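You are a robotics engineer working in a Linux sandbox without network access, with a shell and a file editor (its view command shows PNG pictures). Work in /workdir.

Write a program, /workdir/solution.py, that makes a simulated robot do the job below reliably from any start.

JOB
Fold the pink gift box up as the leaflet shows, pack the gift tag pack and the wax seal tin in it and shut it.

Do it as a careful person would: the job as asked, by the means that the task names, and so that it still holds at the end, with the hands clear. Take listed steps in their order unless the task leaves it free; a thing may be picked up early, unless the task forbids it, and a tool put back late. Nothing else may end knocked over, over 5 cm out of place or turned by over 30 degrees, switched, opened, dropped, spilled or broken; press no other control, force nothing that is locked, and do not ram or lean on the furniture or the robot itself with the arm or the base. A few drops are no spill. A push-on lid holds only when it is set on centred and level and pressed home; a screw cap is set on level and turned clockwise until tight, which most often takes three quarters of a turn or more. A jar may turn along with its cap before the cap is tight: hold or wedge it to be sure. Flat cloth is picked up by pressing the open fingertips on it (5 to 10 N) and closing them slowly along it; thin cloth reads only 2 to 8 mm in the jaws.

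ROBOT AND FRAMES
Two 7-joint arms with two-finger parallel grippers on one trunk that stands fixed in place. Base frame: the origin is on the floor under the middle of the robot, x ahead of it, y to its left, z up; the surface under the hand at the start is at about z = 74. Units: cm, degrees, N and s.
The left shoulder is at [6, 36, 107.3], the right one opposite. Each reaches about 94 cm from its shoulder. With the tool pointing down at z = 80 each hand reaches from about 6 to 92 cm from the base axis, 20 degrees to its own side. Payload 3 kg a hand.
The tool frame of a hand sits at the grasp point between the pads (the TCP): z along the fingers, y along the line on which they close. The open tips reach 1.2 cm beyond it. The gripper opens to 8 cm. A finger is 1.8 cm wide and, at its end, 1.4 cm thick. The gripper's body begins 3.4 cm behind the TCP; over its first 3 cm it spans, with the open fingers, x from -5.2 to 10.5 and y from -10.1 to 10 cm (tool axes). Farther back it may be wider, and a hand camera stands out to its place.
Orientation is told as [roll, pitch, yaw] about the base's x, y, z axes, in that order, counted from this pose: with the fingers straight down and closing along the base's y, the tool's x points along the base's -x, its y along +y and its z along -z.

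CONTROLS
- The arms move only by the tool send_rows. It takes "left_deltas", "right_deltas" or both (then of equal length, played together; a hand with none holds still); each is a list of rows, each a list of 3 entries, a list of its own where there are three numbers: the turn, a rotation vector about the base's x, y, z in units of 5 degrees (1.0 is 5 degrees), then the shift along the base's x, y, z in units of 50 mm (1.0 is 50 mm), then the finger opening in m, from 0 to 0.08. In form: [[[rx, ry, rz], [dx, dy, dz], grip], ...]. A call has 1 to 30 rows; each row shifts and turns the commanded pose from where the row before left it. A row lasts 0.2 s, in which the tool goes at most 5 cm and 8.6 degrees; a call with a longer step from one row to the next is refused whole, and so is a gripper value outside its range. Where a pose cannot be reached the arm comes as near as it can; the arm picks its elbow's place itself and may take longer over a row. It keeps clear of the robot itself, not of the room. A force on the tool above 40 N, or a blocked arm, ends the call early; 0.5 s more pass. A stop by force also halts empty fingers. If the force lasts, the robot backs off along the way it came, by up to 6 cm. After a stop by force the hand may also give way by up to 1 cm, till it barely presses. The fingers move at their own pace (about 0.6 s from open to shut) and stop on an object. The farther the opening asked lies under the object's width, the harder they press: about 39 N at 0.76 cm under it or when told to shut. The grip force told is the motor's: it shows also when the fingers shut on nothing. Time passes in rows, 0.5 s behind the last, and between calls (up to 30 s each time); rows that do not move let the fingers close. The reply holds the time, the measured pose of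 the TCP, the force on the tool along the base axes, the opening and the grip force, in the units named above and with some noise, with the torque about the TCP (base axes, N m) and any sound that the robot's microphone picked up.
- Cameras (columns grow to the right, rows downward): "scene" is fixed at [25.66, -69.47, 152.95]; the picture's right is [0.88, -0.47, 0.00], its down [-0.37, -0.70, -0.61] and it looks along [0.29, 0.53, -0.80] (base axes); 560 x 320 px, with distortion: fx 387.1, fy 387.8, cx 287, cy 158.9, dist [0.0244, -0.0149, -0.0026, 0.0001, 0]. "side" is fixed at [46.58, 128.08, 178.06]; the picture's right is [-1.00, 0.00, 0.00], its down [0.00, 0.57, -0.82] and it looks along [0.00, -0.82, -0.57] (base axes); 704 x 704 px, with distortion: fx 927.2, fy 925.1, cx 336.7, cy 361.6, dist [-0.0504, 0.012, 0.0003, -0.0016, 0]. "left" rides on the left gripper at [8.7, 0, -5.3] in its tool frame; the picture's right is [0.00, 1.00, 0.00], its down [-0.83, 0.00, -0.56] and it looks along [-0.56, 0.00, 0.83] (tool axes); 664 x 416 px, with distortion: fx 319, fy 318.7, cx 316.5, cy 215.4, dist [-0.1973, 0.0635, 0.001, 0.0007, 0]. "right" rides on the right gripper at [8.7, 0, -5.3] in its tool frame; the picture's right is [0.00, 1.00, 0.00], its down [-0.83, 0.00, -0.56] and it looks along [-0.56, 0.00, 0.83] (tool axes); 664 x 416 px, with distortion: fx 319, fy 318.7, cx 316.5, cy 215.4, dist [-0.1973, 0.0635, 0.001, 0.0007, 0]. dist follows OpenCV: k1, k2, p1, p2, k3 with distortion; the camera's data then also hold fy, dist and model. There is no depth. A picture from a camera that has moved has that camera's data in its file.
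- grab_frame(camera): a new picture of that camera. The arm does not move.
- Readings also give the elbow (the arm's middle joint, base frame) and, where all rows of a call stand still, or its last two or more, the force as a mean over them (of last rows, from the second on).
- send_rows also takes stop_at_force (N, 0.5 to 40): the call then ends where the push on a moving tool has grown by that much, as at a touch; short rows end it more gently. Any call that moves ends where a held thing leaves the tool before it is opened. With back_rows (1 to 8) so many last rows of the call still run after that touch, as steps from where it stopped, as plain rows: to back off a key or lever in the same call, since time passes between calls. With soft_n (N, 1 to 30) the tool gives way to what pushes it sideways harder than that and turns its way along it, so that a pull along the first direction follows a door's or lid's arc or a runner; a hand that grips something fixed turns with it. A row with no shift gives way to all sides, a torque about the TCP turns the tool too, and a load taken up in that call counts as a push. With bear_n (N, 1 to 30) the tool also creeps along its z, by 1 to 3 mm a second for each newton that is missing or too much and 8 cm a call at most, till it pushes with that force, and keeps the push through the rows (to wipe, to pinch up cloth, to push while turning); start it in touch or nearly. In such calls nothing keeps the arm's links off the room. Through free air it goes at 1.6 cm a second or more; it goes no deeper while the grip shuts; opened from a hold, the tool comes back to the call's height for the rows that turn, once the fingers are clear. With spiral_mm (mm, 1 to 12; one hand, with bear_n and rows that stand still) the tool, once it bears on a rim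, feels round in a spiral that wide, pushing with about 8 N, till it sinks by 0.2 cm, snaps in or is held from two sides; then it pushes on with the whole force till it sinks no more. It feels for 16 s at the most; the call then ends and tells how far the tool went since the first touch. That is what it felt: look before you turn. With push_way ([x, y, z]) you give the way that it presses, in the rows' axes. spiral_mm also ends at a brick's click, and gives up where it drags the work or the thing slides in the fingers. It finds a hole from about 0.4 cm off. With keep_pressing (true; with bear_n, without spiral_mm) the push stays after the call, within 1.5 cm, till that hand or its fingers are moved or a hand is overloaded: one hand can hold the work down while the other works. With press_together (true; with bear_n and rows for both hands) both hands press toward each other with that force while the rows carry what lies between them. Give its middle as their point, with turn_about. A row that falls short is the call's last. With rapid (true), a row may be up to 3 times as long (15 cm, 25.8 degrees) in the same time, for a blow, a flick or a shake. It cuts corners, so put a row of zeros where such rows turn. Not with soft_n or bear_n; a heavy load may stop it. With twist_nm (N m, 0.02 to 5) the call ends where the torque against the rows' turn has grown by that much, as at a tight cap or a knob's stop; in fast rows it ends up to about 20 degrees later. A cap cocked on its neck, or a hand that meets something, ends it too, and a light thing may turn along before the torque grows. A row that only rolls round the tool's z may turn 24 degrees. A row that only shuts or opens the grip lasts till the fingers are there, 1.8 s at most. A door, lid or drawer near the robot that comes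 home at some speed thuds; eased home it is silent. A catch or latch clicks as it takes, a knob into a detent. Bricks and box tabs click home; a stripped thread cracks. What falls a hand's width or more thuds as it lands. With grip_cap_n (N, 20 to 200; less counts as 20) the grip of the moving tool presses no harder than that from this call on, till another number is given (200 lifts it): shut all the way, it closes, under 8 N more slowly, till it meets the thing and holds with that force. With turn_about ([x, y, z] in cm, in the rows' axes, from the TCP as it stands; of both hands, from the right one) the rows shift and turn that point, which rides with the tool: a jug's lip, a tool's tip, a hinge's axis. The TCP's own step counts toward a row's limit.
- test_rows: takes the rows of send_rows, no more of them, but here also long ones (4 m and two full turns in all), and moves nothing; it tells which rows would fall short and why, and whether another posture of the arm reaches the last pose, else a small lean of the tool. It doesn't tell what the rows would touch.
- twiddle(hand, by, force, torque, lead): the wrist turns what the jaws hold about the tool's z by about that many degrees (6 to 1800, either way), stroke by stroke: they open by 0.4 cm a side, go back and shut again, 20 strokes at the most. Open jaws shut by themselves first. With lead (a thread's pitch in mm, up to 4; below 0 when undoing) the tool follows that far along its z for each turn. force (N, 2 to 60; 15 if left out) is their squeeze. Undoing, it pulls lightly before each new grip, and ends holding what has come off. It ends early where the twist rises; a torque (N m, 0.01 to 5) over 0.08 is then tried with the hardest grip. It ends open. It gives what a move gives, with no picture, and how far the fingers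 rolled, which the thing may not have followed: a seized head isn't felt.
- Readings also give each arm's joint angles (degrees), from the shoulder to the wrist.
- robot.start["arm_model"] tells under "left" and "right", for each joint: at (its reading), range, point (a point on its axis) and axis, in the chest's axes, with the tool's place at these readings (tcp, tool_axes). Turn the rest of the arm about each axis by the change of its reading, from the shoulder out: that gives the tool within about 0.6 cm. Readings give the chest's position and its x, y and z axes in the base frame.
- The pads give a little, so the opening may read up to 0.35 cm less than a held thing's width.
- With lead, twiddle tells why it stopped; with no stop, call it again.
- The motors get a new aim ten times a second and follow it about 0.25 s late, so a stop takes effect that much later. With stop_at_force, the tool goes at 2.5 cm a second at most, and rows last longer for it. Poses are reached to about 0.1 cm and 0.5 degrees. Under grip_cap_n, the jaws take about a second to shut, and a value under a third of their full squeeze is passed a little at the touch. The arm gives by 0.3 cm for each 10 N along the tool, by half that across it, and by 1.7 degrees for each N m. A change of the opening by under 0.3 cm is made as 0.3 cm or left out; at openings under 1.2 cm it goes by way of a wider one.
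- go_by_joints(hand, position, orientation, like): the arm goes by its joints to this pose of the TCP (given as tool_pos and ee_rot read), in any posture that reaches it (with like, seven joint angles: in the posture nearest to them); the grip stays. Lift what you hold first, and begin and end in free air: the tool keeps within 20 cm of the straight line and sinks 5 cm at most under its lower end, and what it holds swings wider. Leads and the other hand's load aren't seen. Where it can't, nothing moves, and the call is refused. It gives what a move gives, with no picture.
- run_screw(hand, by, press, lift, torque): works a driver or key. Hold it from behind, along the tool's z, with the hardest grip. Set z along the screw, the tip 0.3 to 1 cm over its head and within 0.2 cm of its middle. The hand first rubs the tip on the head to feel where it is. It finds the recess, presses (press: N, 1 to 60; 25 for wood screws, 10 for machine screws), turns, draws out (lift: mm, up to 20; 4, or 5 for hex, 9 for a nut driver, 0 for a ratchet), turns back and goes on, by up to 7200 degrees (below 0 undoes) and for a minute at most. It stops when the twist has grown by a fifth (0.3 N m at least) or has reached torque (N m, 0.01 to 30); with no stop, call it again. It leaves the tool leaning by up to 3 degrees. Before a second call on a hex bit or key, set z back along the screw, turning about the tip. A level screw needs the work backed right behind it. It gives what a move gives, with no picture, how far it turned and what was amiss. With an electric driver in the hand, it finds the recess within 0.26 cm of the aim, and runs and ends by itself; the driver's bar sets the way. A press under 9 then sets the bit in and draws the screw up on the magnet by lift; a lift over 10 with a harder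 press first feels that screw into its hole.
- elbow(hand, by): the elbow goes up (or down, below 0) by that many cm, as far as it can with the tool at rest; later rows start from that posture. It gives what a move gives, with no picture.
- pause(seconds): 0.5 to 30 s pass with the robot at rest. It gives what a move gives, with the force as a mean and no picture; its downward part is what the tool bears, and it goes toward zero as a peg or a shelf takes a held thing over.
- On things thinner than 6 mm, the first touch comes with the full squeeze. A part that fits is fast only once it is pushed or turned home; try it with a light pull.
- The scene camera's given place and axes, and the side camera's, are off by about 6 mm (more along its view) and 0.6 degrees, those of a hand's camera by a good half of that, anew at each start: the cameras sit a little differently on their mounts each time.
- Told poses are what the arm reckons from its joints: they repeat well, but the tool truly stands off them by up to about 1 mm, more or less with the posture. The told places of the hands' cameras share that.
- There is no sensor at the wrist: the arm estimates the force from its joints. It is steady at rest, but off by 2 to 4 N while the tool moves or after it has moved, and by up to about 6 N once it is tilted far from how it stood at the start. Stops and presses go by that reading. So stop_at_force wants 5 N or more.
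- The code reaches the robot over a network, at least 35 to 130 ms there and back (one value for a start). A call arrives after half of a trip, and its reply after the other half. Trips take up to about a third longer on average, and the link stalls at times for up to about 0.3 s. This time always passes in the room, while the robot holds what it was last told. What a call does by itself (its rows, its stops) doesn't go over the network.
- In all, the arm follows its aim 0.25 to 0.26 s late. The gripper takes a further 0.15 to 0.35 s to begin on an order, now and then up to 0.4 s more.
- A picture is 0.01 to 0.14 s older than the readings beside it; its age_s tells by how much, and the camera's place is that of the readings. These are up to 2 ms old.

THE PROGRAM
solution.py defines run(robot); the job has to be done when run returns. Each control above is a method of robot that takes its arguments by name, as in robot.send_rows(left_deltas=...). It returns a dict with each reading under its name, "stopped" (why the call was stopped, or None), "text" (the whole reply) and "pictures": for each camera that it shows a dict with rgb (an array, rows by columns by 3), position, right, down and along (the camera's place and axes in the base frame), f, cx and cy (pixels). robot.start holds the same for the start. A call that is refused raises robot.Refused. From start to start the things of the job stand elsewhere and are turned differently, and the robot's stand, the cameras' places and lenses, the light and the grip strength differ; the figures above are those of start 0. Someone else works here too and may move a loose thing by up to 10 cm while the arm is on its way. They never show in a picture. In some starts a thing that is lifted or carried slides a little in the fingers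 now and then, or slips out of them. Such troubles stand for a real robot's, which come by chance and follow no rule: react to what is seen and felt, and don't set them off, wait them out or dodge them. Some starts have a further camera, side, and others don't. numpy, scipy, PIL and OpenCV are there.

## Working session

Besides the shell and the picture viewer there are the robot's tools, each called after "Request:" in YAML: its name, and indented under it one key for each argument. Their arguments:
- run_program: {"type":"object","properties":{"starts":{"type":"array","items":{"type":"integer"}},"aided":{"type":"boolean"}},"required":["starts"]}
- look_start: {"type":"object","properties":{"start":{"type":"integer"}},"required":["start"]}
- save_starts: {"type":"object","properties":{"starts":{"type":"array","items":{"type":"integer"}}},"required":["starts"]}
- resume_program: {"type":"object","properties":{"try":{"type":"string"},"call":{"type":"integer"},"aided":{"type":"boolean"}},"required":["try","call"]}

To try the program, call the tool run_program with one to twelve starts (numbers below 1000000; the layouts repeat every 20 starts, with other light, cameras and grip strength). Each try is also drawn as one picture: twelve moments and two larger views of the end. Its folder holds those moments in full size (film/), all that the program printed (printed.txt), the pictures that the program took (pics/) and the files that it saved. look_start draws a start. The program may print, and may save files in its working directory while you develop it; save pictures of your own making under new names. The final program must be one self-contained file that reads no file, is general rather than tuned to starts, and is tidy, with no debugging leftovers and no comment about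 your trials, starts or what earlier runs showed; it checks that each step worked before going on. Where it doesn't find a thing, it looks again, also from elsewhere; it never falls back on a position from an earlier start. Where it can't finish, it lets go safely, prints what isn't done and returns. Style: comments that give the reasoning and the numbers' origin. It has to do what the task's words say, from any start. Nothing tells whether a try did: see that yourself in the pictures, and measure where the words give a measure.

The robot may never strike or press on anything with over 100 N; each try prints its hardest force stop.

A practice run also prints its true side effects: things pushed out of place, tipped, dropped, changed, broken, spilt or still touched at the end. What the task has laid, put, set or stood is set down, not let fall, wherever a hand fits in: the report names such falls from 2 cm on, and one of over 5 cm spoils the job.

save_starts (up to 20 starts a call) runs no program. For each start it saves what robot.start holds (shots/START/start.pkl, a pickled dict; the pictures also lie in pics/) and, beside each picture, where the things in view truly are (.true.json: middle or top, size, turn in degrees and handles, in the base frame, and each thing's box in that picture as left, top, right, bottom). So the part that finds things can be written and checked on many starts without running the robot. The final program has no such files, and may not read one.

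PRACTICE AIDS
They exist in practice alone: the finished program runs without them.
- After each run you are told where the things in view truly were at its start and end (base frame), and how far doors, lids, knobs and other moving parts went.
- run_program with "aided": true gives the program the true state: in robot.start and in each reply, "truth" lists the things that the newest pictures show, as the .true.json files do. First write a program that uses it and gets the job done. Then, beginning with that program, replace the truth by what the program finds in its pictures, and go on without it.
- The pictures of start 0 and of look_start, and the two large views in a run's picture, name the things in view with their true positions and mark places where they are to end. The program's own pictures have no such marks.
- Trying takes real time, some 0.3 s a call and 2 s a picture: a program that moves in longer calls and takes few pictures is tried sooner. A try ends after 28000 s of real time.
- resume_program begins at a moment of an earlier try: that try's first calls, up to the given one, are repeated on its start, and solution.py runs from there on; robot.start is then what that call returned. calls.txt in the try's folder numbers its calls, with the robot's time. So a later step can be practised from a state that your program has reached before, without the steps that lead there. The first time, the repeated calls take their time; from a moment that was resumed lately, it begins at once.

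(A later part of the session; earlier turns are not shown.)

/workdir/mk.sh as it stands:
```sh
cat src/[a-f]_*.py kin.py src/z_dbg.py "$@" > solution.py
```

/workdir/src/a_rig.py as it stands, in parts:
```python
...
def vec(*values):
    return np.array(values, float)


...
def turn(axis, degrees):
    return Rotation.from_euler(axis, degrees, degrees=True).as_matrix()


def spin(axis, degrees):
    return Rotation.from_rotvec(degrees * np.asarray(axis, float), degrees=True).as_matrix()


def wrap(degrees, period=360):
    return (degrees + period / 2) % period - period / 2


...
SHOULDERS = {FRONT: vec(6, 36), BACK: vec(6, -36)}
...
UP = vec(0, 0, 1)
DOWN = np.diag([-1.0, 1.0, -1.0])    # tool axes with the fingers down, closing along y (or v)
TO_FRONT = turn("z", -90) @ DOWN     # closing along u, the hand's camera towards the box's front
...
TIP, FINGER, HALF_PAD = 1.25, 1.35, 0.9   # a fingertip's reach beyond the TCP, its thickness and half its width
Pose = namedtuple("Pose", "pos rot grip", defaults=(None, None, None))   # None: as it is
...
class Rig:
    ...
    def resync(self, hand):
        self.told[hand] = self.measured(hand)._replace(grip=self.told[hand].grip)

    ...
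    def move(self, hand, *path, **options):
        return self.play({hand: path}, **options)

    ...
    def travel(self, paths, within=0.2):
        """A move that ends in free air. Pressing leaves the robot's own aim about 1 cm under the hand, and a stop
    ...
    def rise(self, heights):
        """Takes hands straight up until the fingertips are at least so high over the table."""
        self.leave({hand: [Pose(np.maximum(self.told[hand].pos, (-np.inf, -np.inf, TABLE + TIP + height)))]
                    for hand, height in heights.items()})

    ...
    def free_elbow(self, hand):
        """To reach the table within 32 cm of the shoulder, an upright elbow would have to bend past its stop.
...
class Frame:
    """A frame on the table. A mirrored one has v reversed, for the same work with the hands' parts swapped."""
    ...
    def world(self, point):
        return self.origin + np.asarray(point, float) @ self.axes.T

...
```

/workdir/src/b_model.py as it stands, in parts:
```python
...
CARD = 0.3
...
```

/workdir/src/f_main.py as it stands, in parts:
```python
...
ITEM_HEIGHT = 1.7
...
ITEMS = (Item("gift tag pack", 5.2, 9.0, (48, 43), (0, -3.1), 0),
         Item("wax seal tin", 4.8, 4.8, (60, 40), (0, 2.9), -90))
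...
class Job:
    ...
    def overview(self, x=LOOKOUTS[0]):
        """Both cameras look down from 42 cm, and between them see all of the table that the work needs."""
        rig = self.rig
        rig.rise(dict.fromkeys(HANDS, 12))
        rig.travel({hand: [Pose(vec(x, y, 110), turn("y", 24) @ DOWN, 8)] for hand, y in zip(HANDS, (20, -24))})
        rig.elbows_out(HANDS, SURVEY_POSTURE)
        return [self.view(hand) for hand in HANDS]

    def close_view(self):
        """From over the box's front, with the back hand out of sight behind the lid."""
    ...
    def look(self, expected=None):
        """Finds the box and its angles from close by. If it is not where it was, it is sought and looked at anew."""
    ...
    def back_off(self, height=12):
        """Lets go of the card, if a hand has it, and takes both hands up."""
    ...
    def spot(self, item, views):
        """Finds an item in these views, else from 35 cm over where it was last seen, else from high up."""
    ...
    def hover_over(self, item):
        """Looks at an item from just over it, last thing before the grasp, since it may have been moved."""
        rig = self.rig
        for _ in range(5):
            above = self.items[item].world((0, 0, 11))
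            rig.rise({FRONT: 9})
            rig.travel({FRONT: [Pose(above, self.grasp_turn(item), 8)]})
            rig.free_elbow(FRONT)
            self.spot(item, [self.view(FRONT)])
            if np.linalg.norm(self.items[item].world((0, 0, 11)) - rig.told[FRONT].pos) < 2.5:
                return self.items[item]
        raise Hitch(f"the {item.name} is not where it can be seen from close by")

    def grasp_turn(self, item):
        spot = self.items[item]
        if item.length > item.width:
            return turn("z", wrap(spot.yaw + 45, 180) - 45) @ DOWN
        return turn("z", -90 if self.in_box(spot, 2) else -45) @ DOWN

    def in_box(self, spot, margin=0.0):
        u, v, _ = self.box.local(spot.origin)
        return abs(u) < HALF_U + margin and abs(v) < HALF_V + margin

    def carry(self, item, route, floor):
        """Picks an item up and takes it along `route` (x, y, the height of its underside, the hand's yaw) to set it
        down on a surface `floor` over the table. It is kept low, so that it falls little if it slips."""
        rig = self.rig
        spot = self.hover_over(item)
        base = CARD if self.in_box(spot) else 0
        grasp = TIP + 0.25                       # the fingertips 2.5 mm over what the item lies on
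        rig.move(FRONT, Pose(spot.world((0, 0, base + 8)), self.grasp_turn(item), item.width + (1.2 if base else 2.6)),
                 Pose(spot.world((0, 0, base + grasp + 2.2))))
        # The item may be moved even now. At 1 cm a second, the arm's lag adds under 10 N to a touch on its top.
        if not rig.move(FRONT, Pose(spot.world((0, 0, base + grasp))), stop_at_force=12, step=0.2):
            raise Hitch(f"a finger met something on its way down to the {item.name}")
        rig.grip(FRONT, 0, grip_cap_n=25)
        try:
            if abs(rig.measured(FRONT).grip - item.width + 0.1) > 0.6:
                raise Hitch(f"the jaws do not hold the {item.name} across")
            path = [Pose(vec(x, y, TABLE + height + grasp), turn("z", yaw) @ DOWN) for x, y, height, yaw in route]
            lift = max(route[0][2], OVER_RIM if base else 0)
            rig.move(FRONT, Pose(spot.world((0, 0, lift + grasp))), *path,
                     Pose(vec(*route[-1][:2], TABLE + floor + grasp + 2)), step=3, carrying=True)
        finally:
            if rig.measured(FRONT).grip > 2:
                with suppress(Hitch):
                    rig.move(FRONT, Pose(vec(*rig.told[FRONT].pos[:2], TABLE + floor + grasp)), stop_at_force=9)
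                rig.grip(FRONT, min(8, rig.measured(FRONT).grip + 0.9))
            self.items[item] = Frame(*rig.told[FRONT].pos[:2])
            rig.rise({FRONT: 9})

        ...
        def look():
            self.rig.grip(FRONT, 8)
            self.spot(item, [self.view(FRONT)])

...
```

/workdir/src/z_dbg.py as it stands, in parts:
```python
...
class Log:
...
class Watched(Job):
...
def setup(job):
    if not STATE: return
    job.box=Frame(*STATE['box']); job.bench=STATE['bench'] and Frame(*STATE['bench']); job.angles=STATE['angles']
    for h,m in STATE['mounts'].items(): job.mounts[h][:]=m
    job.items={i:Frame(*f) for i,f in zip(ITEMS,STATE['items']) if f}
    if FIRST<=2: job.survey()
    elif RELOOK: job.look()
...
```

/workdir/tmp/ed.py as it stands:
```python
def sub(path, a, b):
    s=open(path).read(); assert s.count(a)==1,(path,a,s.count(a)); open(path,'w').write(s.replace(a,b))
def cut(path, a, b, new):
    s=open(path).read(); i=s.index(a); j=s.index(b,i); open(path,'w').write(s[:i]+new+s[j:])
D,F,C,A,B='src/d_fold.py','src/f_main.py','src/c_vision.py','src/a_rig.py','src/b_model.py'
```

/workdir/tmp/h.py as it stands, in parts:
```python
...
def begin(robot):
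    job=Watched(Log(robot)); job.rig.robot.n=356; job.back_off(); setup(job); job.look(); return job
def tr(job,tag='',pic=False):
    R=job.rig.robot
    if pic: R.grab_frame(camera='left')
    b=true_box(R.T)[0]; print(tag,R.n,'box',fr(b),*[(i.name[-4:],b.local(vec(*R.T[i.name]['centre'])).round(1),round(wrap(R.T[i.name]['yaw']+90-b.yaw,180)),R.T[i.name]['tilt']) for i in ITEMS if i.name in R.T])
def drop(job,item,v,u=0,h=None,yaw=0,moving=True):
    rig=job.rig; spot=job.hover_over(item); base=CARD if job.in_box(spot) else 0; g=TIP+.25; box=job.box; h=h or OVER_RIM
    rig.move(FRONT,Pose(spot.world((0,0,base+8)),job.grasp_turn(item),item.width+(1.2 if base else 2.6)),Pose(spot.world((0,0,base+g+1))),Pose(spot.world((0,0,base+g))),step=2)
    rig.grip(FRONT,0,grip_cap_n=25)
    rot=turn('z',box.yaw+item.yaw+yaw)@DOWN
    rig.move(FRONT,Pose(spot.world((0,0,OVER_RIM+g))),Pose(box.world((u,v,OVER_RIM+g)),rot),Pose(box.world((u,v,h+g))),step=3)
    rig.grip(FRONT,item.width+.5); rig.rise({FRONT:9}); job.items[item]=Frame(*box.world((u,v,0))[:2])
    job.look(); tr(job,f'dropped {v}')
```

```bash
cd /workdir; awk '$1>=372 && $1<=404' runs/126_start263/joints.txt | sed -E 's/\] \[[^]]*\] \([^P]*P/] P/' | cut -c1-230
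```

```text
372 700.0 [-93.7, 51.6, 103.0, 152.8, -59.8, 62.1, -32.6] P [43.31, 27.21, 93.17] [44.65, -16.92, 91.33] F [-2.1, -0.4, 0.1] [0.7, 0.2, 1.2] op 8.0 8.0 
374 701.5 [-93.7, 51.6, 103.0, 152.8, -59.8, 62.1, -32.6] P [43.3, 27.21, 93.17] [44.64, -16.92, 91.33] F [-2.1, -0.3, 0.1] [0.8, 0.1, 1.2] op 8.0 8.0 
375 704.6 [-140.9, 21.9, 114.7, 172.8, -51.1, 25.5, 23.7] P [34.29, 40.92, 84.89] [44.64, -16.91, 91.33] F [-2.6, 1.4, 1.5] [0.3, 0.2, 0.9] op 8.0 8.0 
376 705.5 [-140.8, 21.9, 114.8, 172.7, -51.2, 25.6, 23.6] P [34.3, 40.89, 84.9] [44.64, -16.92, 91.33] F [-2.7, 2.2, 1.5] [0.4, 0.1, 0.9] op 8.0 8.0 
378 708.4 [-102.4, 2.6, 86.3, 173.4, -19.5, 7.0, 3.5] P [34.84, 40.95, 80.94] [44.63, -16.91, 91.35] F [-1.2, 2.1, 2.1] [0.4, 0.6, -0.3] op 8.0 8.0 
379 711.2 [-102.5, 2.5, 86.5, 173.4, -19.6, 6.9, 3.7] P [34.85, 40.92, 80.95] [44.64, -16.92, 91.33] F [-3.0, -0.9, -0.1] [0.4, 0.6, -0.1] op 0.0 8.0 
380 714.6 [-89.3, 3.6, 109.1, 156.2, -8.4, 25.2, 28.4] P [43.27, 21.43, 87.02] [44.69, -16.89, 91.31] F [0.3, 0.6, 1.8] [-0.5, 0.4, 0.2] op 0.0 8.0 
381 716.1 [-89.3, 3.6, 109.0, 156.2, -8.4, 25.1, 28.3] P [43.32, 21.51, 87.01] [44.68, -16.9, 91.31] F [-0.6, 1.6, 0.0] [-0.6, 0.5, 0.3] op 5.75 8.0 
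382 717.0 [-99.0, 11.7, 116.7, 155.4, -20.6, 31.5, 37.0] P [43.35, 21.56, 89.62] [44.67, -16.88, 91.31] F [-3.2, 1.9, 1.4] [-0.6, 0.2, 0.4] op 5.75 8.0 
383 718.3 [-95.0, -9.0, 120.5, 155.2, 21.7, 22.0, 6.6] P [43.35, 21.54, 84.23] [44.66, -16.88, 91.33] F [-1.2, 0.6, 0.8] [0.0, 0.1, 0.9] op 5.75 8.0 
384 721.4 [-101.9, 33.5, 111.3, 154.9, -44.1, 48.0, -42.7] P [43.23, 26.57, 93.23] [44.06, -17.37, 91.28] F [-1.6, -0.8, 0.3] [1.4, 0.2, 0.6] op 8.0 8.0 
386 722.8 [-101.9, 33.6, 111.3, 155.0, -44.1, 48.0, -42.8] P [43.23, 26.54, 93.24] [44.07, -17.38, 91.28] F [-2.6, -0.9, -0.4] [1.4, 0.1, 0.6] op 8.0 8.0 
387 725.6 [-84.1, -9.0, 109.8, 155.4, 23.1, 23.1, 4.8] P [43.33, 21.53, 85.0] [44.0, -17.43, 91.31] F [-2.3, 1.4, 3.4] [0.5, 0.7, 0.7] op 8.0 8.0 
389 729.3 [-105.5, 31.5, 126.3, 150.2, -30.9, 54.1, 44.8] P [43.32, 21.57, 99.33] [44.01, -17.41, 91.31] F [-0.4, -0.7, 1.0] [0.3, 0.0, 1.1] op 8.0 8.0 
390 732.1 [-100.2, 54.5, 118.3, 148.5, -48.5, 72.9, -38.9] P [43.38, 27.59, 102.05] [44.01, -17.45, 91.3] F [-2.0, -0.9, 0.9] [0.3, 0.3, 0.7] op 8.0 8.0 
392 735.1 [-100.2, 54.3, 118.3, 148.5, -48.4, 72.9, -38.7] P [43.38, 27.59, 102.04] [44.02, -17.44, 91.3] F [-2.5, -1.1, 1.2] [0.3, 0.5, 0.7] op 8.0 8.0 
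393 738.2 [-52.2, 16.9, 75.1, 104.9, -6.0, 92.9, 26.4] P [53.45, 19.96, 110.06] [53.5, -24.11, 110.03] F [-2.2, 1.7, 3.5] [-0.6, 0.2, -0.9] op 8.0 8.0 
394 739.4 [-57.1, 28.2, 85.3, 104.5, -15.3, 94.7, 34.7] P [53.48, 20.0, 110.01] [53.5, -24.13, 110.01] F [-0.8, -1.1, 1.1] [-0.2, 0.5, -0.7] op 8.0 8.0 
397 744.1 [-57.0, 28.2, 85.3, 104.5, -15.3, 94.7, 34.7] P [53.47, 20.01, 110.01] [53.49, -24.11, 110.02] F [-1.4, -0.3, 1.2] [-0.2, 0.5, -0.7] op 8.0 8.0 
398 747.0 [-49.4, -16.2, 51.5, 173.1, 37.0, 21.1, -34.4] P [34.99, 40.92, 84.95] [53.48, -24.16, 110.01] F [-1.8, 0.2, 2.2] [1.0, 0.1, 0.0] op 8.0 8.0 
399 748.8 [-74.0, -49.8, 86.5, 168.0, 76.5, 51.5, -58.7] P [35.05, 40.86, 85.0] [53.48, -24.14, 110.02] F [-3.2, -0.4, 1.4] [0.6, 0.5, 0.4] op 8.0 8.0 
401 753.3 [-79.1, -38.1, 91.6, 167.5, 75.7, 39.4, -148.1] P [35.03, 40.85, 82.97] [53.47, -24.13, 110.02] F [-0.7, 1.0, 1.9] [0.9, 0.5, 0.5] op 0.0 8.0 
402 754.5 [-98.5, -39.0, 114.2, 162.4, 90.8, 34.9, -158.5] P [35.11, 40.88, 77.53] [53.47, -24.11, 110.03] F [-3.2, -0.1, 1.2] [1.1, 0.9, 0.0] op 0.0 8.0 
403 755.9 [-99.9, -40.0, 116.1, 161.8, 92.7, 35.3, -159.7] P [35.05, 40.86, 76.93] [53.48, -24.12, 110.02] F [-1.4, 0.5, 2.5] [1.2, 0.8, -0.1] op 0.01 8.0 
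404 760.2 [-91.6, -38.5, 117.9, 159.3, 89.2, 33.4, -145.7] P [37.18, 34.24, 76.92] [53.48, -24.13, 110.02] F [-1.7, 1.1, 1.8] [1.1, 0.6, -0.2] op 0.0 8.0 stopped in row 19 (left hand): the force on the tool passed its limit at 40 
```

```bash
cd /workdir; cat > tmp/x.py <<'E'
def run(robot):
    job=Watched(Log(robot)); rig=job.rig; R=rig.robot; R.n=356; job.back_off(); setup(job)
    def tell(t): print(t,rig.reply['left_tool_pos'],rig.reply['left_joint angles'],rig.reply['left_elbow'])
    def elbow(by):
        try: rig.reply=R.elbow(hand='left',by=by); rig.resync(FRONT); tell('elbow'); print([l for l in rig.reply['text'].split('\n') if not l.startswith(('left_','right_','chest'))])
        except R.Refused as e: print('REF',e)
    def down(x,y):
        rig.move(FRONT,Pose(vec(x,y,82),DOWN,7.8),Pose(vec(x,y,77.7))); tell('down')
        rig.move(FRONT,Pose(vec(x,y,76.5)),stop_at_force=12,step=0.2); tell('down')
        rig.move(FRONT,Pose(vec(x,y,78)),Pose(vec(44,34,78)),step=3); tell('off')
    job.overview(); job.close_view(); tell('look')
    rig.travel({FRONT:[Pose(vec(34.4,40.9,85),DOWN,8)]}); tell('hover')
    elbow(-9); elbow(-3); 
    job.close_view(); tell('look')
    rig.travel({FRONT:[Pose(vec(39.4,40.9,85),DOWN,8)]}); tell('hover far')
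    elbow(127-rig.reply['left_elbow'][2])
    rig.travel({FRONT:[Pose(vec(34.4,40.9,85),DOWN,8)]}); tell('hover')
    down(34.4,40.9)
E
sh mk.sh tmp/h.py tmp/x.py
```

```text
(no output)
```

Request:
resume_program:
  try: "121_start263"
  call: 356

```text
start 263: the program ran to its end; ended at 727 s after 32 calls; force stops 0; side effects: none; picture: runs/127_start263/film.png
truly, at the start (base frame, cm): pink gift box middle [45.1, -11.9, 74.1], turned 178.0 degrees; gift tag pack middle [39.4, 16.8, 74.8], turned 87.0 degrees; pink gift box inside top [45.1, -12.0, 74.3], turned 178.0 degrees; wax seal tin middle [49.1, 17.7, 74.8], turned -77.0 degrees; pink gift box left back ear middle [55.1, -22.0, 74.1], turned to 0.0 degrees (shut 90.0, open 0.0); iron type holder middle [64.0, 9.0, 75.0], turned -90.0 degrees; pink gift box back wall middle [44.8, -21.7, 74.1], turned to -0.0 degrees (shut 90.0, open 0.0); pink gift box left side middle [55.4, -12.2, 74.1], turned to 0.0 degrees (shut 90.0, open 0.0); pink gift box inner wall middle [45.6, 2.9, 74.1], turned to 0.0 degrees (shut 90.0, open 0.0); pink gift box left lid wing middle [53.8, -31.6, 74.1], turned to 0.0 degrees (shut 90.0, open 0.0); pink gift box lid middle [44.5, -31.0, 74.1], turned to 0.0 degrees (shut 90.0, open 0.0); pink gift box wall top middle [45.5, 0.4, 74.1], turned to -0.0 degrees (shut 90.0, open 0.0); pink gift box right back ear middle [34.5, -21.3, 74.1], turned to 0.0 degrees (shut 90.0, open 0.0); pink gift box left front ear middle [55.7, -2.2, 74.1], turned to -0.0 degrees (shut 90.0, open 0.0); pink gift box right side middle [34.8, -11.5, 74.1], turned to 0.0 degrees (shut 90.0, open 0.0); pink gift box front wall middle [45.4, -2.0, 74.1], turned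 to -0.0 degrees (shut 90.0, open 0.0)
truly, at the end (base frame, cm): pink gift box middle [43.4, 18.1, 74.1], turned -179.0 degrees; gift tag pack middle [34.3, 40.9, 74.8], turned 90.0 degrees; pink gift box inside top [43.4, 17.9, 74.3], turned -179.0 degrees; wax seal tin middle [54.0, 38.8, 74.8], turned -72.0 degrees; pink gift box wall top middle [43.3, 25.4, 78.5], turned to 77.9 degrees (shut 90.0, open 0.0); pink gift box front wall middle [43.3, 25.7, 76.3], turned to 89.5 degrees (shut 90.0, open 0.0); pink gift box inner wall middle [43.3, 25.0, 76.5], turned to 100.9 degrees (shut 90.0, open 0.0); pink gift box left front ear middle [48.7, 25.5, 76.3], turned to 89.5 degrees (shut 90.0, open 0.0); pink gift box right front ear middle [37.8, 25.3, 76.3], turned to 89.5 degrees (shut 90.0, open 0.0); pink gift box lid flap middle [43.9, -4.4, 86.1], turned to 67.7 degrees (shut 90.0, open 0.0); pink gift box left side middle [51.6, 18.2, 76.3], turned to 89.4 degrees (shut 90.0, open 0.0); pink gift box right side middle [35.2, 17.9, 76.3], turned to 89.0 degrees (shut 90.0, open 0.0); pink gift box lid middle [43.8, 0.7, 80.1], turned to 16.8 degrees (shut 90.0, open 0.0); pink gift box left lid wing middle [51.4, 1.7, 81.6], turned to 93.4 degrees (shut 90.0, open 0.0); pink gift box right lid wing middle [36.1, 1.3, 81.6], turned to 92.3 degrees (shut 90.0, open 0.0); pink gift box left back ear middle [49.3, 10.9, 76.3], turned to 90.7 degrees (shut 90.0, open 0.0)
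truly, parts that move: pink gift box left back ear turns from 90 (shut) to 0 (open) degrees: 0 at the start, 0 to 90.7 on the way, 90.7 at the end; pink gift box back wall turns from 90 (shut) to 0 (open) degrees: -0 at the start, -0 to 21.1 on the way, 21.1 at the end; pink gift box left side turns from 90 (shut) to 0 (open) degrees: 0 at the start, 0 to 89.4 on the way, 89.4 at the end; pink gift box inner wall turns from 90 (shut) to 0 (open) degrees: 0 at the start, 0 to 100.9 on the way, 100.9 at the end; pink gift box left lid wing turns from 90 (shut) to 0 (open) degrees: 0 at the start, 0 to 93.4 on the way, 93.4 at the end; pink gift box lid turns from 90 (shut) to 0 (open) degrees: 0 at the start, 0 to 16.8 on the way, 16.8 at the end; pink gift box wall top turns from 90 (shut) to 0 (open) degrees: -0 at the start, -0 to 77.9 on the way, 77.9 at the end; pink gift box right back ear turns from 90 (shut) to 0 (open) degrees: 0 at the start, 0 to 0 on the way, 0 at the end
[371|692]S 43.5 18.1 1.8 q0.59 
look [43.27, 27.07, 93.15] [-93.8, 51.4, 103.1, 153.0, -60.0, 61.6, -31.8] [12.49, 59.99, 128.51]
hover [34.44, 40.88, 84.91] [-140.5, 21.7, 114.6, 172.6, -50.6, 25.4, 23.6] [4.19, 47.2, 137.91]
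   379 left hand out of reach, approached as far as the arm can: row 1
elbow [34.46, 40.9, 84.9] [-140.3, 21.7, 114.5, 172.5, -50.7, 25.5, 23.5] [4.31, 47.19, 137.9]
['time_s: 709.2', 'left hand out of reach, approached as far as the arm can: row 1', 'stops so far: 1']
   380 left hand out of reach, approached as far as the arm can: row 1
elbow [34.46, 40.9, 84.9] [-140.3, 21.7, 114.5, 172.5, -50.7, 25.5, 23.5] [4.31, 47.19, 137.9]
['time_s: 710.1', 'left hand out of reach, approached as far as the arm can: row 1', 'stops so far: 1']
look [43.2, 27.08, 93.27] [-101.3, 36.2, 109.9, 154.9, -46.8, 49.9, -40.6] [10.41, 53.62, 134.51]
hover far [39.33, 40.97, 85.08] [-121.9, 17.0, 102.5, 164.9, -41.9, 24.8, 20.8] [8.9, 46.61, 138.02]
elbow [39.33, 41.05, 85.03] [-114.3, 49.1, 89.2, 160.7, -74.6, 51.6, 40.9] [3.6, 61.21, 127.9]
['time_s: 718.6', 'stops so far: 1']
hover [34.41, 40.85, 84.97] [-139.9, 22.4, 114.1, 172.4, -52.4, 26.4, 25.3] [4.0, 47.51, 137.8]
   386 left hand joint 4 at its end (1 is at the shoulder); short by 3.1 cm and 0.0 degrees)
down [34.42, 40.83, 80.83] [-103.3, 2.5, 86.5, 173.9, -22.3, 6.6, 5.1] [13.6, 39.71, 138.81]
down [34.43, 40.82, 80.82] [-102.4, 2.7, 85.2, 173.8, -23.7, 6.7, 6.0] [13.6, 39.9, 138.8]
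off [44.01, 33.94, 82.22] [-57.9, 11.5, 53.9, 157.6, -31.7, 18.4, 25.7] [17.5, 41.8, 137.31]
```

```bash
cd /workdir; python - <<'E'
exec(open('tmp/ed.py').read())
sub(F,'''            rig.free_elbow(FRONT)
''','')
sub(F,'''        rig.move(FRONT, Pose(spot.world((0, 0, base + 8)), self.grasp_turn(item), item.width + (1.2 if base else 2.6)),
                 Pose(spot.world((0, 0, base + grasp + 2.2))))
''','''        rig.move(FRONT, Pose(spot.world((0, 0, 7.5)), self.grasp_turn(item), item.width + (1.2 if base else 2.6)))
        rig.free_elbow(FRONT)
        rig.move(FRONT, Pose(spot.world((0, 0, 7.5))), Pose(spot.world((0, 0, base + grasp + 2.2))))
''')
s=open('tmp/h.py').read()
s=s.replace('''item.width+(1.2 if base else 2.6)),Pose(spot.world((0,0,base+g+1))),Pose(spot.world((0,0,base+g))),step=2)''','''item.width+(1.2 if base else 2.6))); rig.free_elbow(FRONT); rig.move(FRONT,Pose(spot.world((0,0,7.5))),Pose(spot.world((0,0,base+g+1))),Pose(spot.world((0,0,base+g))),step=2)''').replace('base+8','7.5')
open('tmp/h.py','w').write(s)
E
grep -n "def free_elbow" -A9 src/a_rig.py
cat > tmp/x.py <<'E'
def drag(job,item,to,force):
    rig=job.rig; spot=job.hover_over(item); rot=job.box.axes@TO_FRONT
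    base=CARD if job.in_box(spot) else 0
    rig.travel({FRONT:[Pose(spot.world((0,0,9)),rot,0)]})
    rig.move(FRONT,Pose(spot.world((0,0,base+ITEM_HEIGHT+TIP+.6))),step=2)
    rig.move(FRONT,Pose(spot.world((0,0,base+ITEM_HEIGHT+TIP-.05))),step=.2)
    rig.move(FRONT,*[Pose()]*5,Pose(vec(*job.box.world((*to,0))[:2],rig.told[FRONT].pos[2])),step=.5,bear_n=force,push_way=[0,0,-1])
    print(rig.reply['left_tool_pos'],rig.reply['left_contact_force'])
    rig.resync(FRONT); rig.rise({FRONT:9}); job.items[item]=Frame(*rig.told[FRONT].pos[:2]); job.look(); tr(job,'dragged')
def run(robot):
    job=begin(robot); P,T=ITEMS
    try:
        drop(job,P,3.9); drag(job,P,P.place,7)
        drop(job,T,4.2,u=2); drag(job,T,T.place,7)
    except (Hitch,GiveUp) as e: print('X',e)
E
sh mk.sh tmp/h.py tmp/x.py
```

```text
165:    def free_elbow(self, hand):
166-        """To reach the table within 32 cm of the shoulder, an upright elbow would have to bend past its stop.
167-        Lowered to 127 cm, it swings to one side by 50 degrees, and the hand can come about 6 cm nearer."""
168-        drop = self.reply[hand + "_elbow"][2] - 127
169-        if drop > 2 and np.linalg.norm(self.told[hand].pos[:2] - SHOULDERS[hand]) < 32:
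170-            with suppress(self.robot.Refused):
171-                self.reply = self.robot.elbow(hand=hand, by=-drop)
172-            self.resync(hand)
173-
174-    def wait(self, seconds):
```

Request:
resume_program:
  try: "121_start263"
  call: 356
  aided: true

```text
start 263: the program ran to its end; ended at 764 s after 48 calls; force stops 1, the hardest at 40 N; side effects: gb tags is still touched; picture: runs/128_start263/film.png
truly, at the start (base frame, cm): pink gift box middle [45.1, -11.9, 74.1], turned 178.0 degrees; gift tag pack middle [39.4, 16.8, 74.8], turned 87.0 degrees; pink gift box inside top [45.1, -12.0, 74.3], turned 178.0 degrees; wax seal tin middle [49.1, 17.7, 74.8], turned -77.0 degrees; pink gift box left back ear middle [55.1, -22.0, 74.1], turned to 0.0 degrees (shut 90.0, open 0.0); iron type holder middle [64.0, 9.0, 75.0], turned -90.0 degrees; pink gift box back wall middle [44.8, -21.7, 74.1], turned to -0.0 degrees (shut 90.0, open 0.0); pink gift box left side middle [55.4, -12.2, 74.1], turned to 0.0 degrees (shut 90.0, open 0.0); pink gift box inner wall middle [45.6, 2.9, 74.1], turned to 0.0 degrees (shut 90.0, open 0.0); pink gift box left lid wing middle [53.8, -31.6, 74.1], turned to 0.0 degrees (shut 90.0, open 0.0); pink gift box lid middle [44.5, -31.0, 74.1], turned to 0.0 degrees (shut 90.0, open 0.0); pink gift box wall top middle [45.5, 0.4, 74.1], turned to -0.0 degrees (shut 90.0, open 0.0); pink gift box right back ear middle [34.5, -21.3, 74.1], turned to 0.0 degrees (shut 90.0, open 0.0); pink gift box left front ear middle [55.7, -2.2, 74.1], turned to -0.0 degrees (shut 90.0, open 0.0); pink gift box right side middle [34.8, -11.5, 74.1], turned to 0.0 degrees (shut 90.0, open 0.0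); pink gift box front wall middle [45.4, -2.0, 74.1], turned to -0.0 degrees (shut 90.0, open 0.0)
truly, at the end (base frame, cm): pink gift box middle [43.4, 18.1, 74.1], turned -179.0 degrees; gift tag pack middle [34.5, 40.5, 74.8], turned 90.0 degrees; pink gift box inside top [43.4, 17.9, 74.3], turned -179.0 degrees; wax seal tin middle [54.0, 38.8, 74.8], turned -72.0 degrees; pink gift box right front ear middle [37.8, 25.3, 76.3], turned to 89.5 degrees (shut 90.0, open 0.0); pink gift box front wall middle [43.3, 25.7, 76.3], turned to 89.5 degrees (shut 90.0, open 0.0); pink gift box wall top middle [43.3, 25.4, 78.5], turned to 77.9 degrees (shut 90.0, open 0.0); pink gift box inner wall middle [43.3, 25.0, 76.5], turned to 100.9 degrees (shut 90.0, open 0.0); pink gift box left front ear middle [48.7, 25.5, 76.3], turned to 89.5 degrees (shut 90.0, open 0.0); pink gift box right side middle [35.2, 17.9, 76.3], turned to 89.0 degrees (shut 90.0, open 0.0); pink gift box left side middle [51.6, 18.2, 76.3], turned to 89.4 degrees (shut 90.0, open 0.0); pink gift box right back ear middle [37.8, 10.5, 76.3], turned to 87.8 degrees (shut 90.0, open 0.0); pink gift box lid flap middle [43.9, -4.4, 86.1], turned to 67.7 degrees (shut 90.0, open 0.0); pink gift box left back ear middle [49.3, 10.9, 76.3], turned to 90.7 degrees (shut 90.0, open 0.0); pink gift box back wall middle [43.6, 8.4, 74.9], turned to 21.1 degrees (shut 90.0, open 0.0); pink gift box left lid wing middle [51.4, 1.7, 81.6], turned to 93.4 degrees (shut 90.0, open 0.0)
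truly, parts that move: pink gift box left back ear turns from 90 (shut) to 0 (open) degrees: 0 at the start, 0 to 90.7 on the way, 90.7 at the end; pink gift box back wall turns from 90 (shut) to 0 (open) degrees: -0 at the start, -0 to 21.1 on the way, 21.1 at the end; pink gift box left side turns from 90 (shut) to 0 (open) degrees: 0 at the start, 0 to 89.4 on the way, 89.4 at the end; pink gift box inner wall turns from 90 (shut) to 0 (open) degrees: 0 at the start, 0 to 100.9 on the way, 100.9 at the end; pink gift box left lid wing turns from 90 (shut) to 0 (open) degrees: 0 at the start, 0 to 93.4 on the way, 93.4 at the end; pink gift box lid turns from 90 (shut) to 0 (open) degrees: 0 at the start, 0 to 16.8 on the way, 16.8 at the end; pink gift box wall top turns from 90 (shut) to 0 (open) degrees: -0 at the start, -0 to 77.9 on the way, 77.9 at the end; pink gift box right back ear turns from 90 (shut) to 0 (open) degrees: 0 at the start, 0 to 87.8 on the way, 87.8 at the end
[371|694]S 43.6 18.2 1.7 q0.62 err 0.23 0.13 0.6 
[373|702] 43.4 17.7 1.0 q0.99 err 0.04 -0.43 -0.1 
   376 pack 34.8 40.9 0 s0.82 err 0.5 -0.0
   378 left hand out of reach, approached as far as the arm can: row 1
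   379 left hand joint 4 at its end (1 is at the shoulder); short by 1.2 cm and 0.0 degrees)
[386|726] 43.5 17.7 1.1 q0.99 err 0.06 -0.41 -0.1 
dropped 3.9 386 box [43.4, 18.1, 1.146] ('pack', array([-8.6, 23. ,  0.8]), -1, 0) (' tin', array([11. , 20.5,  0.8]), 17, 0)
   397 pack 35.0 40.9 0 s0.78 err 0.7 -0.0
   400 pack 35.0 40.9 0 s0.82 err 0.7 -0.0
X stopped in row 9 (left hand): the force on the tool passed its limit at 40 N (the readings are from after the stop)
```

```bash
cd /workdir; awk '$1>=374 && $1<=404' runs/128_start263/joints.txt | sed -E 's/\] \[[^]]*\] \([^P]*P/] P/' | cut -c1-220
```

```text
374 703.7 [-93.7, 51.8, 102.9, 152.8, -60.3, 61.9, -32.1] P [43.38, 27.17, 93.13] [44.67, -16.85, 91.28] F [-1.4, 0.3, -0.7] [0.6, -0.2, 0.8] op 8.0 8.0 
375 706.8 [-140.7, 22.0, 114.7, 172.7, -50.9, 25.7, 23.8] P [34.32, 40.84, 84.93] [44.59, -16.83, 91.27] F [0.4, 0.6, -1.0] [1.6, 0.4, 1.1] op 8.0 8.0 
377 709.8 [-118.5, 5.1, 99.0, 172.8, -32.0, 9.4, 11.9] P [34.91, 40.85, 81.46] [44.58, -16.78, 91.28] F [-0.8, 1.5, 2.6] [2.0, 0.8, 1.1] op 8.0 8.0 
378 710.7 [-118.7, 5.0, 99.2, 172.8, -32.2, 9.3, 12.1] P [34.9, 40.82, 81.46] [44.59, -16.83, 91.27] F [-2.2, 0.1, 1.4] [1.8, 1.2, 0.9] op 8.0 8.0 
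379 711.8 [-106.6, 2.4, 90.5, 173.6, -20.6, 6.8, 4.2] P [34.82, 40.86, 81.0] [44.59, -16.86, 91.26] F [-2.0, 1.4, 1.7] [1.4, 0.8, 0.9] op 8.0 8.0 
380 714.8 [-106.7, 2.4, 90.6, 173.6, -20.7, 6.8, 4.3] P [34.82, 40.86, 80.99] [44.59, -16.84, 91.27] F [-1.1, 1.4, 1.8] [1.4, 0.7, 1.0] op 0.0 8.0 
381 718.8 [-91.7, 3.3, 111.2, 156.2, -7.0, 25.1, 27.1] P [43.36, 21.68, 87.01] [44.59, -16.84, 91.27] F [-2.0, 1.4, 1.8] [1.0, 0.0, 2.1] op 0.0 8.0 
382 721.0 [-92.0, 3.7, 111.5, 156.2, -7.9, 25.4, 27.9] P [43.35, 21.6, 87.14] [44.6, -16.85, 91.26] F [-2.5, -0.1, 0.9] [1.0, 0.0, 2.1] op 5.75 8.0 
383 722.0 [-98.5, 12.1, 116.0, 155.3, -20.9, 31.8, 37.2] P [43.42, 21.62, 89.7] [44.58, -16.79, 91.28] F [-1.7, 0.4, 1.4] [0.7, -0.2, 1.8] op 5.75 8.0 
384 723.1 [-95.3, -8.6, 120.7, 155.5, 21.3, 21.4, 7.0] P [43.33, 21.58, 84.28] [44.61, -16.86, 91.26] F [-1.5, -0.4, 1.4] [0.0, -0.3, 1.0] op 5.75 8.0 
385 726.1 [-101.8, 33.8, 111.3, 154.9, -44.2, 48.4, -43.1] P [43.16, 26.54, 93.3] [44.02, -17.42, 91.25] F [-0.9, 0.9, -0.8] [1.0, 1.1, 1.6] op 8.0 8.0 
387 727.5 [-101.9, 33.8, 111.2, 154.9, -44.2, 48.4, -43.0] P [43.23, 26.65, 93.28] [44.02, -17.4, 91.26] F [-1.4, 0.3, -1.5] [1.2, 1.1, 1.5] op 8.0 8.0 
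388 730.4 [-84.6, -8.9, 110.2, 155.4, 21.8, 23.1, 5.8] P [43.38, 21.54, 85.01] [44.01, -17.41, 91.26] F [-1.3, 1.6, 2.1] [0.7, 0.8, 1.9] op 8.0 8.0 
390 734.9 [-105.8, 30.7, 126.7, 150.0, -30.2, 53.9, 44.4] P [43.34, 21.48, 99.23] [43.97, -17.39, 91.27] F [0.2, 0.7, 2.5] [0.4, -0.1, 1.8] op 8.0 8.0 
391 738.5 [-100.6, 53.9, 118.6, 148.7, -48.1, 72.4, -38.9] P [43.33, 27.52, 102.03] [43.97, -17.38, 91.27] F [-0.6, 1.2, 0.2] [0.1, -0.6, 1.7] op 8.0 8.0 
393 741.4 [-100.5, 53.9, 118.6, 148.7, -48.1, 72.4, -38.9] P [43.32, 27.51, 102.02] [43.97, -17.38, 91.27] F [-0.6, 1.1, 0.2] [0.0, -0.7, 1.7] op 8.0 8.0 
394 744.5 [-52.0, 16.6, 74.7, 104.9, -5.9, 93.0, 26.1] P [53.48, 20.02, 110.02] [53.49, -24.09, 109.98] F [-2.1, 0.9, -0.1] [0.4, 0.5, 1.2] op 8.0 8.0 
395 745.7 [-56.9, 28.1, 85.1, 104.4, -15.2, 94.7, 34.7] P [53.51, 19.97, 110.03] [53.44, -24.07, 109.99] F [-1.9, -0.4, 0.9] [0.7, -0.4, 1.0] op 8.0 8.0 
398 750.7 [-56.8, 28.1, 85.0, 104.4, -15.2, 94.8, 34.6] P [53.52, 19.98, 110.02] [53.44, -24.07, 109.99] F [-1.9, -0.3, 0.9] [0.7, -0.4, 0.9] op 8.0 8.0 
399 753.5 [-49.4, -16.1, 51.0, 173.0, 37.3, 21.4, -35.2] P [34.99, 41.07, 85.0] [53.42, -24.14, 109.99] F [-2.6, -0.7, 0.4] [0.1, -0.8, 1.3] op 8.0 8.0 
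401 758.4 [-44.8, -7.5, 42.6, 173.7, 22.9, 13.1, -114.2] P [35.0, 40.95, 82.95] [53.41, -24.08, 110.03] F [-1.3, -1.2, 1.3] [0.7, 0.6, 0.6] op 0.0 8.0 
402 760.0 [-37.3, 12.6, 12.0, 166.1, -61.8, 3.1, -52.8] P [35.02, 40.89, 77.56] [53.41, -24.1, 110.03] F [-1.5, 0.9, 1.4] [-0.6, 0.2, 0.3] op 0.0 8.0 
403 761.4 [-34.6, 14.4, 8.6, 164.7, -66.7, 2.4, -48.6] P [34.99, 40.95, 76.95] [53.43, -24.1, 110.02] F [-2.4, -1.4, 3.5] [-0.8, 0.4, 0.5] op 0.0 8.0 
404 763.7 [-33.3, 14.4, 9.0, 164.7, -66.6, 2.6, -47.0] P [35.19, 40.1, 76.95] [53.43, -24.1, 110.02] F [0.7, 0.4, 1.1] [-0.4, 0.1, 0.2] op 0.0 8.0 stopped in row 9 (left hand): the force on the tool passed its limit at 4
```

```bash
cd /workdir; cp old/src_v4/a_rig.py src/a_rig.py; python - <<'E'
exec(open('tmp/ed.py').read())
cut(F,'''    def grasp_turn(self, item):''','''    def in_box(''','''    def grasp_turn(self, item):
        """Within 30 cm of the shoulder the elbow is at its stop. A degree of lean takes the wrist 0.5 cm farther."""
        spot = self.items[item]
        yaw = wrap(spot.yaw + 45, 180) - 45 if item.length > item.width else -90 if self.in_box(spot, 5) else -45
        out = vec(*spot.origin[:2] - SHOULDERS[FRONT], 0)
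        reach = np.linalg.norm(out)
        return spin(np.cross(UP, out / reach), np.clip(2 * (31.5 - reach), 0, 7)) @ turn("z", yaw) @ DOWN

''')
cut(F,'''        grasp = TIP + 0.25 ''','''        # The item may be moved even now.''','''        rot, opening = self.grasp_turn(item), item.width + (1.2 if base else 2.6)
        # The fingertips' lowest corner comes 2.5 mm over what the item lies on.
        grasp = np.abs(rot[2]) @ (HALF_PAD, opening / 2 + FINGER, TIP) + 0.25
        rig.move(FRONT, Pose(spot.world((0, 0, base + 8)), rot, opening), Pose(spot.world((0, 0, base + grasp + 2.2))))
''')
s=open('tmp/h.py').read()
s=s.replace('rig.free_elbow(FRONT); ','').replace('g=TIP+.25','g=np.abs(job.grasp_turn(item)[2])@(.9,5.25,TIP)+.25')
open('tmp/h.py','w').write(s)
E
sed -n '/def grasp_turn/,/def park/p' src/f_main.py; sh mk.sh tmp/h.py tmp/x.py
```

```text
    def grasp_turn(self, item):
        """Within 30 cm of the shoulder the elbow is at its stop. A degree of lean takes the wrist 0.5 cm farther."""
        spot = self.items[item]
        yaw = wrap(spot.yaw + 45, 180) - 45 if item.length > item.width else -90 if self.in_box(spot, 5) else -45
        out = vec(*spot.origin[:2] - SHOULDERS[FRONT], 0)
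        reach = np.linalg.norm(out)
        return spin(np.cross(UP, out / reach), np.clip(2 * (31.5 - reach), 0, 7)) @ turn("z", yaw) @ DOWN

    def in_box(self, spot, margin=0.0):
        u, v, _ = self.box.local(spot.origin)
        return abs(u) < HALF_U + margin and abs(v) < HALF_V + margin

    def carry(self, item, route, floor):
        """Picks an item up and takes it along `route` (x, y, the height of its underside, the hand's yaw) to set it
        down on a surface `floor` over the table. It is kept low, so that it falls little if it slips."""
        rig = self.rig
        spot = self.hover_over(item)
        base = CARD if self.in_box(spot) else 0
        rot, opening = self.grasp_turn(item), item.width + (1.2 if base else 2.6)
        # The fingertips' lowest corner comes 2.5 mm over what the item lies on.
        grasp = np.abs(rot[2]) @ (HALF_PAD, opening / 2 + FINGER, TIP) + 0.25
        rig.move(FRONT, Pose(spot.world((0, 0, base + 8)), rot, opening), Pose(spot.world((0, 0, base + grasp + 2.2))))
        # The item may be moved even now. At 1 cm a second, the arm's lag adds under 10 N to a touch on its top.
        if not rig.move(FRONT, Pose(spot.world((0, 0, base + grasp))), stop_at_force=12, step=0.2):
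            raise Hitch(f"a finger met something on its way down to the {item.name}")
        rig.grip(FRONT, 0, grip_cap_n=25)
        try:
            if abs(rig.measured(FRONT).grip - item.width + 0.1) > 0.6:
                raise Hitch(f"the jaws do not hold the {item.name} across")
            path = [Pose(vec(x, y, TABLE + height + grasp), turn("z", yaw) @ DOWN) for x, y, height, yaw in route]
            lift = max(route[0][2], OVER_RIM if base else 0)
            rig.move(FRONT, Pose(spot.world((0, 0, lift + grasp))), *path,
                     Pose(vec(*route[-1][:2], TABLE + floor + grasp + 2)), step=3, carrying=True)
        finally:
            if rig.measured(FRONT).grip > 2:
                with suppress(Hitch):
                    rig.move(FRONT, Pose(vec(*rig.told[FRONT].pos[:2], TABLE + floor + grasp)), stop_at_force=9)
                rig.grip(FRONT, min(8, rig.measured(FRONT).grip + 0.9))
            self.items[item] = Frame(*rig.told[FRONT].pos[:2])
            rig.rise({FRONT: 9})

    def park(self, item):
```

Request:
resume_program:
  try: "121_start263"
  call: 356
  aided: true

```text
start 263: the program ran to its end; ended at 765 s after 48 calls; force stops 1, the hardest at 40 N; side effects: gb tags is still touched; picture: runs/129_start263/film.png
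truly, at the start (base frame, cm): pink gift box middle [45.1, -11.9, 74.1], turned 178.0 degrees; gift tag pack middle [39.4, 16.8, 74.8], turned 87.0 degrees; pink gift box inside top [45.1, -12.0, 74.3], turned 178.0 degrees; wax seal tin middle [49.1, 17.7, 74.8], turned -77.0 degrees; pink gift box left back ear middle [55.1, -22.0, 74.1], turned to 0.0 degrees (shut 90.0, open 0.0); iron type holder middle [64.0, 9.0, 75.0], turned -90.0 degrees; pink gift box back wall middle [44.8, -21.7, 74.1], turned to -0.0 degrees (shut 90.0, open 0.0); pink gift box left side middle [55.4, -12.2, 74.1], turned to 0.0 degrees (shut 90.0, open 0.0); pink gift box inner wall middle [45.6, 2.9, 74.1], turned to 0.0 degrees (shut 90.0, open 0.0); pink gift box left lid wing middle [53.8, -31.6, 74.1], turned to 0.0 degrees (shut 90.0, open 0.0); pink gift box lid middle [44.5, -31.0, 74.1], turned to 0.0 degrees (shut 90.0, open 0.0); pink gift box wall top middle [45.5, 0.4, 74.1], turned to -0.0 degrees (shut 90.0, open 0.0); pink gift box right back ear middle [34.5, -21.3, 74.1], turned to 0.0 degrees (shut 90.0, open 0.0); pink gift box left front ear middle [55.7, -2.2, 74.1], turned to -0.0 degrees (shut 90.0, open 0.0); pink gift box right side middle [34.8, -11.5, 74.1], turned to 0.0 degrees (shut 90.0, open 0.0); pink gift box front wall middle [45.4, -2.0, 74.1], turned to -0.0 degrees (shut 90.0, open 0.0)
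truly, at the end (base frame, cm): pink gift box middle [43.4, 18.1, 74.1], turned -179.0 degrees; gift tag pack middle [34.6, 40.7, 74.8], turned 90.0 degrees; pink gift box inside top [43.4, 17.9, 74.3], turned -179.0 degrees; wax seal tin middle [54.0, 38.8, 74.8], turned -72.0 degrees; pink gift box right front ear middle [37.8, 25.3, 76.3], turned to 89.5 degrees (shut 90.0, open 0.0); pink gift box front wall middle [43.3, 25.7, 76.3], turned to 89.5 degrees (shut 90.0, open 0.0); pink gift box wall top middle [43.3, 25.4, 78.5], turned to 77.9 degrees (shut 90.0, open 0.0); pink gift box inner wall middle [43.3, 25.0, 76.5], turned to 100.9 degrees (shut 90.0, open 0.0); pink gift box left front ear middle [48.7, 25.5, 76.3], turned to 89.5 degrees (shut 90.0, open 0.0); pink gift box right side middle [35.2, 17.9, 76.3], turned to 89.0 degrees (shut 90.0, open 0.0); pink gift box left side middle [51.6, 18.2, 76.3], turned to 89.4 degrees (shut 90.0, open 0.0); pink gift box right back ear middle [37.8, 10.5, 76.3], turned to 87.8 degrees (shut 90.0, open 0.0); pink gift box lid flap middle [43.9, -4.4, 86.1], turned to 67.7 degrees (shut 90.0, open 0.0); pink gift box left back ear middle [49.3, 10.9, 76.3], turned to 90.7 degrees (shut 90.0, open 0.0); pink gift box back wall middle [43.6, 8.4, 74.9], turned to 21.1 degrees (shut 90.0, open 0.0); pink gift box left lid wing middle [51.4, 1.7, 81.6], turned to 93.4 degrees (shut 90.0, open 0.0)
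truly, parts that move: pink gift box left back ear turns from 90 (shut) to 0 (open) degrees: 0 at the start, 0 to 90.7 on the way, 90.7 at the end; pink gift box back wall turns from 90 (shut) to 0 (open) degrees: -0 at the start, -0 to 21.1 on the way, 21.1 at the end; pink gift box left side turns from 90 (shut) to 0 (open) degrees: 0 at the start, 0 to 89.4 on the way, 89.4 at the end; pink gift box inner wall turns from 90 (shut) to 0 (open) degrees: 0 at the start, 0 to 100.9 on the way, 100.9 at the end; pink gift box left lid wing turns from 90 (shut) to 0 (open) degrees: 0 at the start, 0 to 93.4 on the way, 93.4 at the end; pink gift box lid turns from 90 (shut) to 0 (open) degrees: 0 at the start, 0 to 16.8 on the way, 16.8 at the end; pink gift box wall top turns from 90 (shut) to 0 (open) degrees: -0 at the start, -0 to 77.9 on the way, 77.9 at the end; pink gift box right back ear turns from 90 (shut) to 0 (open) degrees: 0 at the start, 0 to 87.8 on the way, 87.8 at the end
[372|694]S 42.9 18.3 3.9 q0.57 err -0.54 0.19 2.8 
[374|703] 43.5 17.7 0.7 q0.98 err 0.07 -0.43 -0.4 
   377 pack 34.8 40.9 0 s0.82 err 0.5 -0.0
[387|730] 43.5 17.7 0.9 q1.00 err 0.04 -0.43 -0.2 
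dropped 3.9 387 box [43.4, 18.1, 1.146] ('pack', array([-8.3, 22.9,  0.8]), -1, 0) (' tin', array([11. , 20.5,  0.8]), 17, 0)
   397 pack 35.3 40.9 0 s0.78 err 0.7 0.1
   400 pack 35.3 40.7 0 s0.82 err 0.7 -0.1
X stopped in row 7 (left hand): the force on the tool passed its limit at 40 N (the readings are from after the stop)
```

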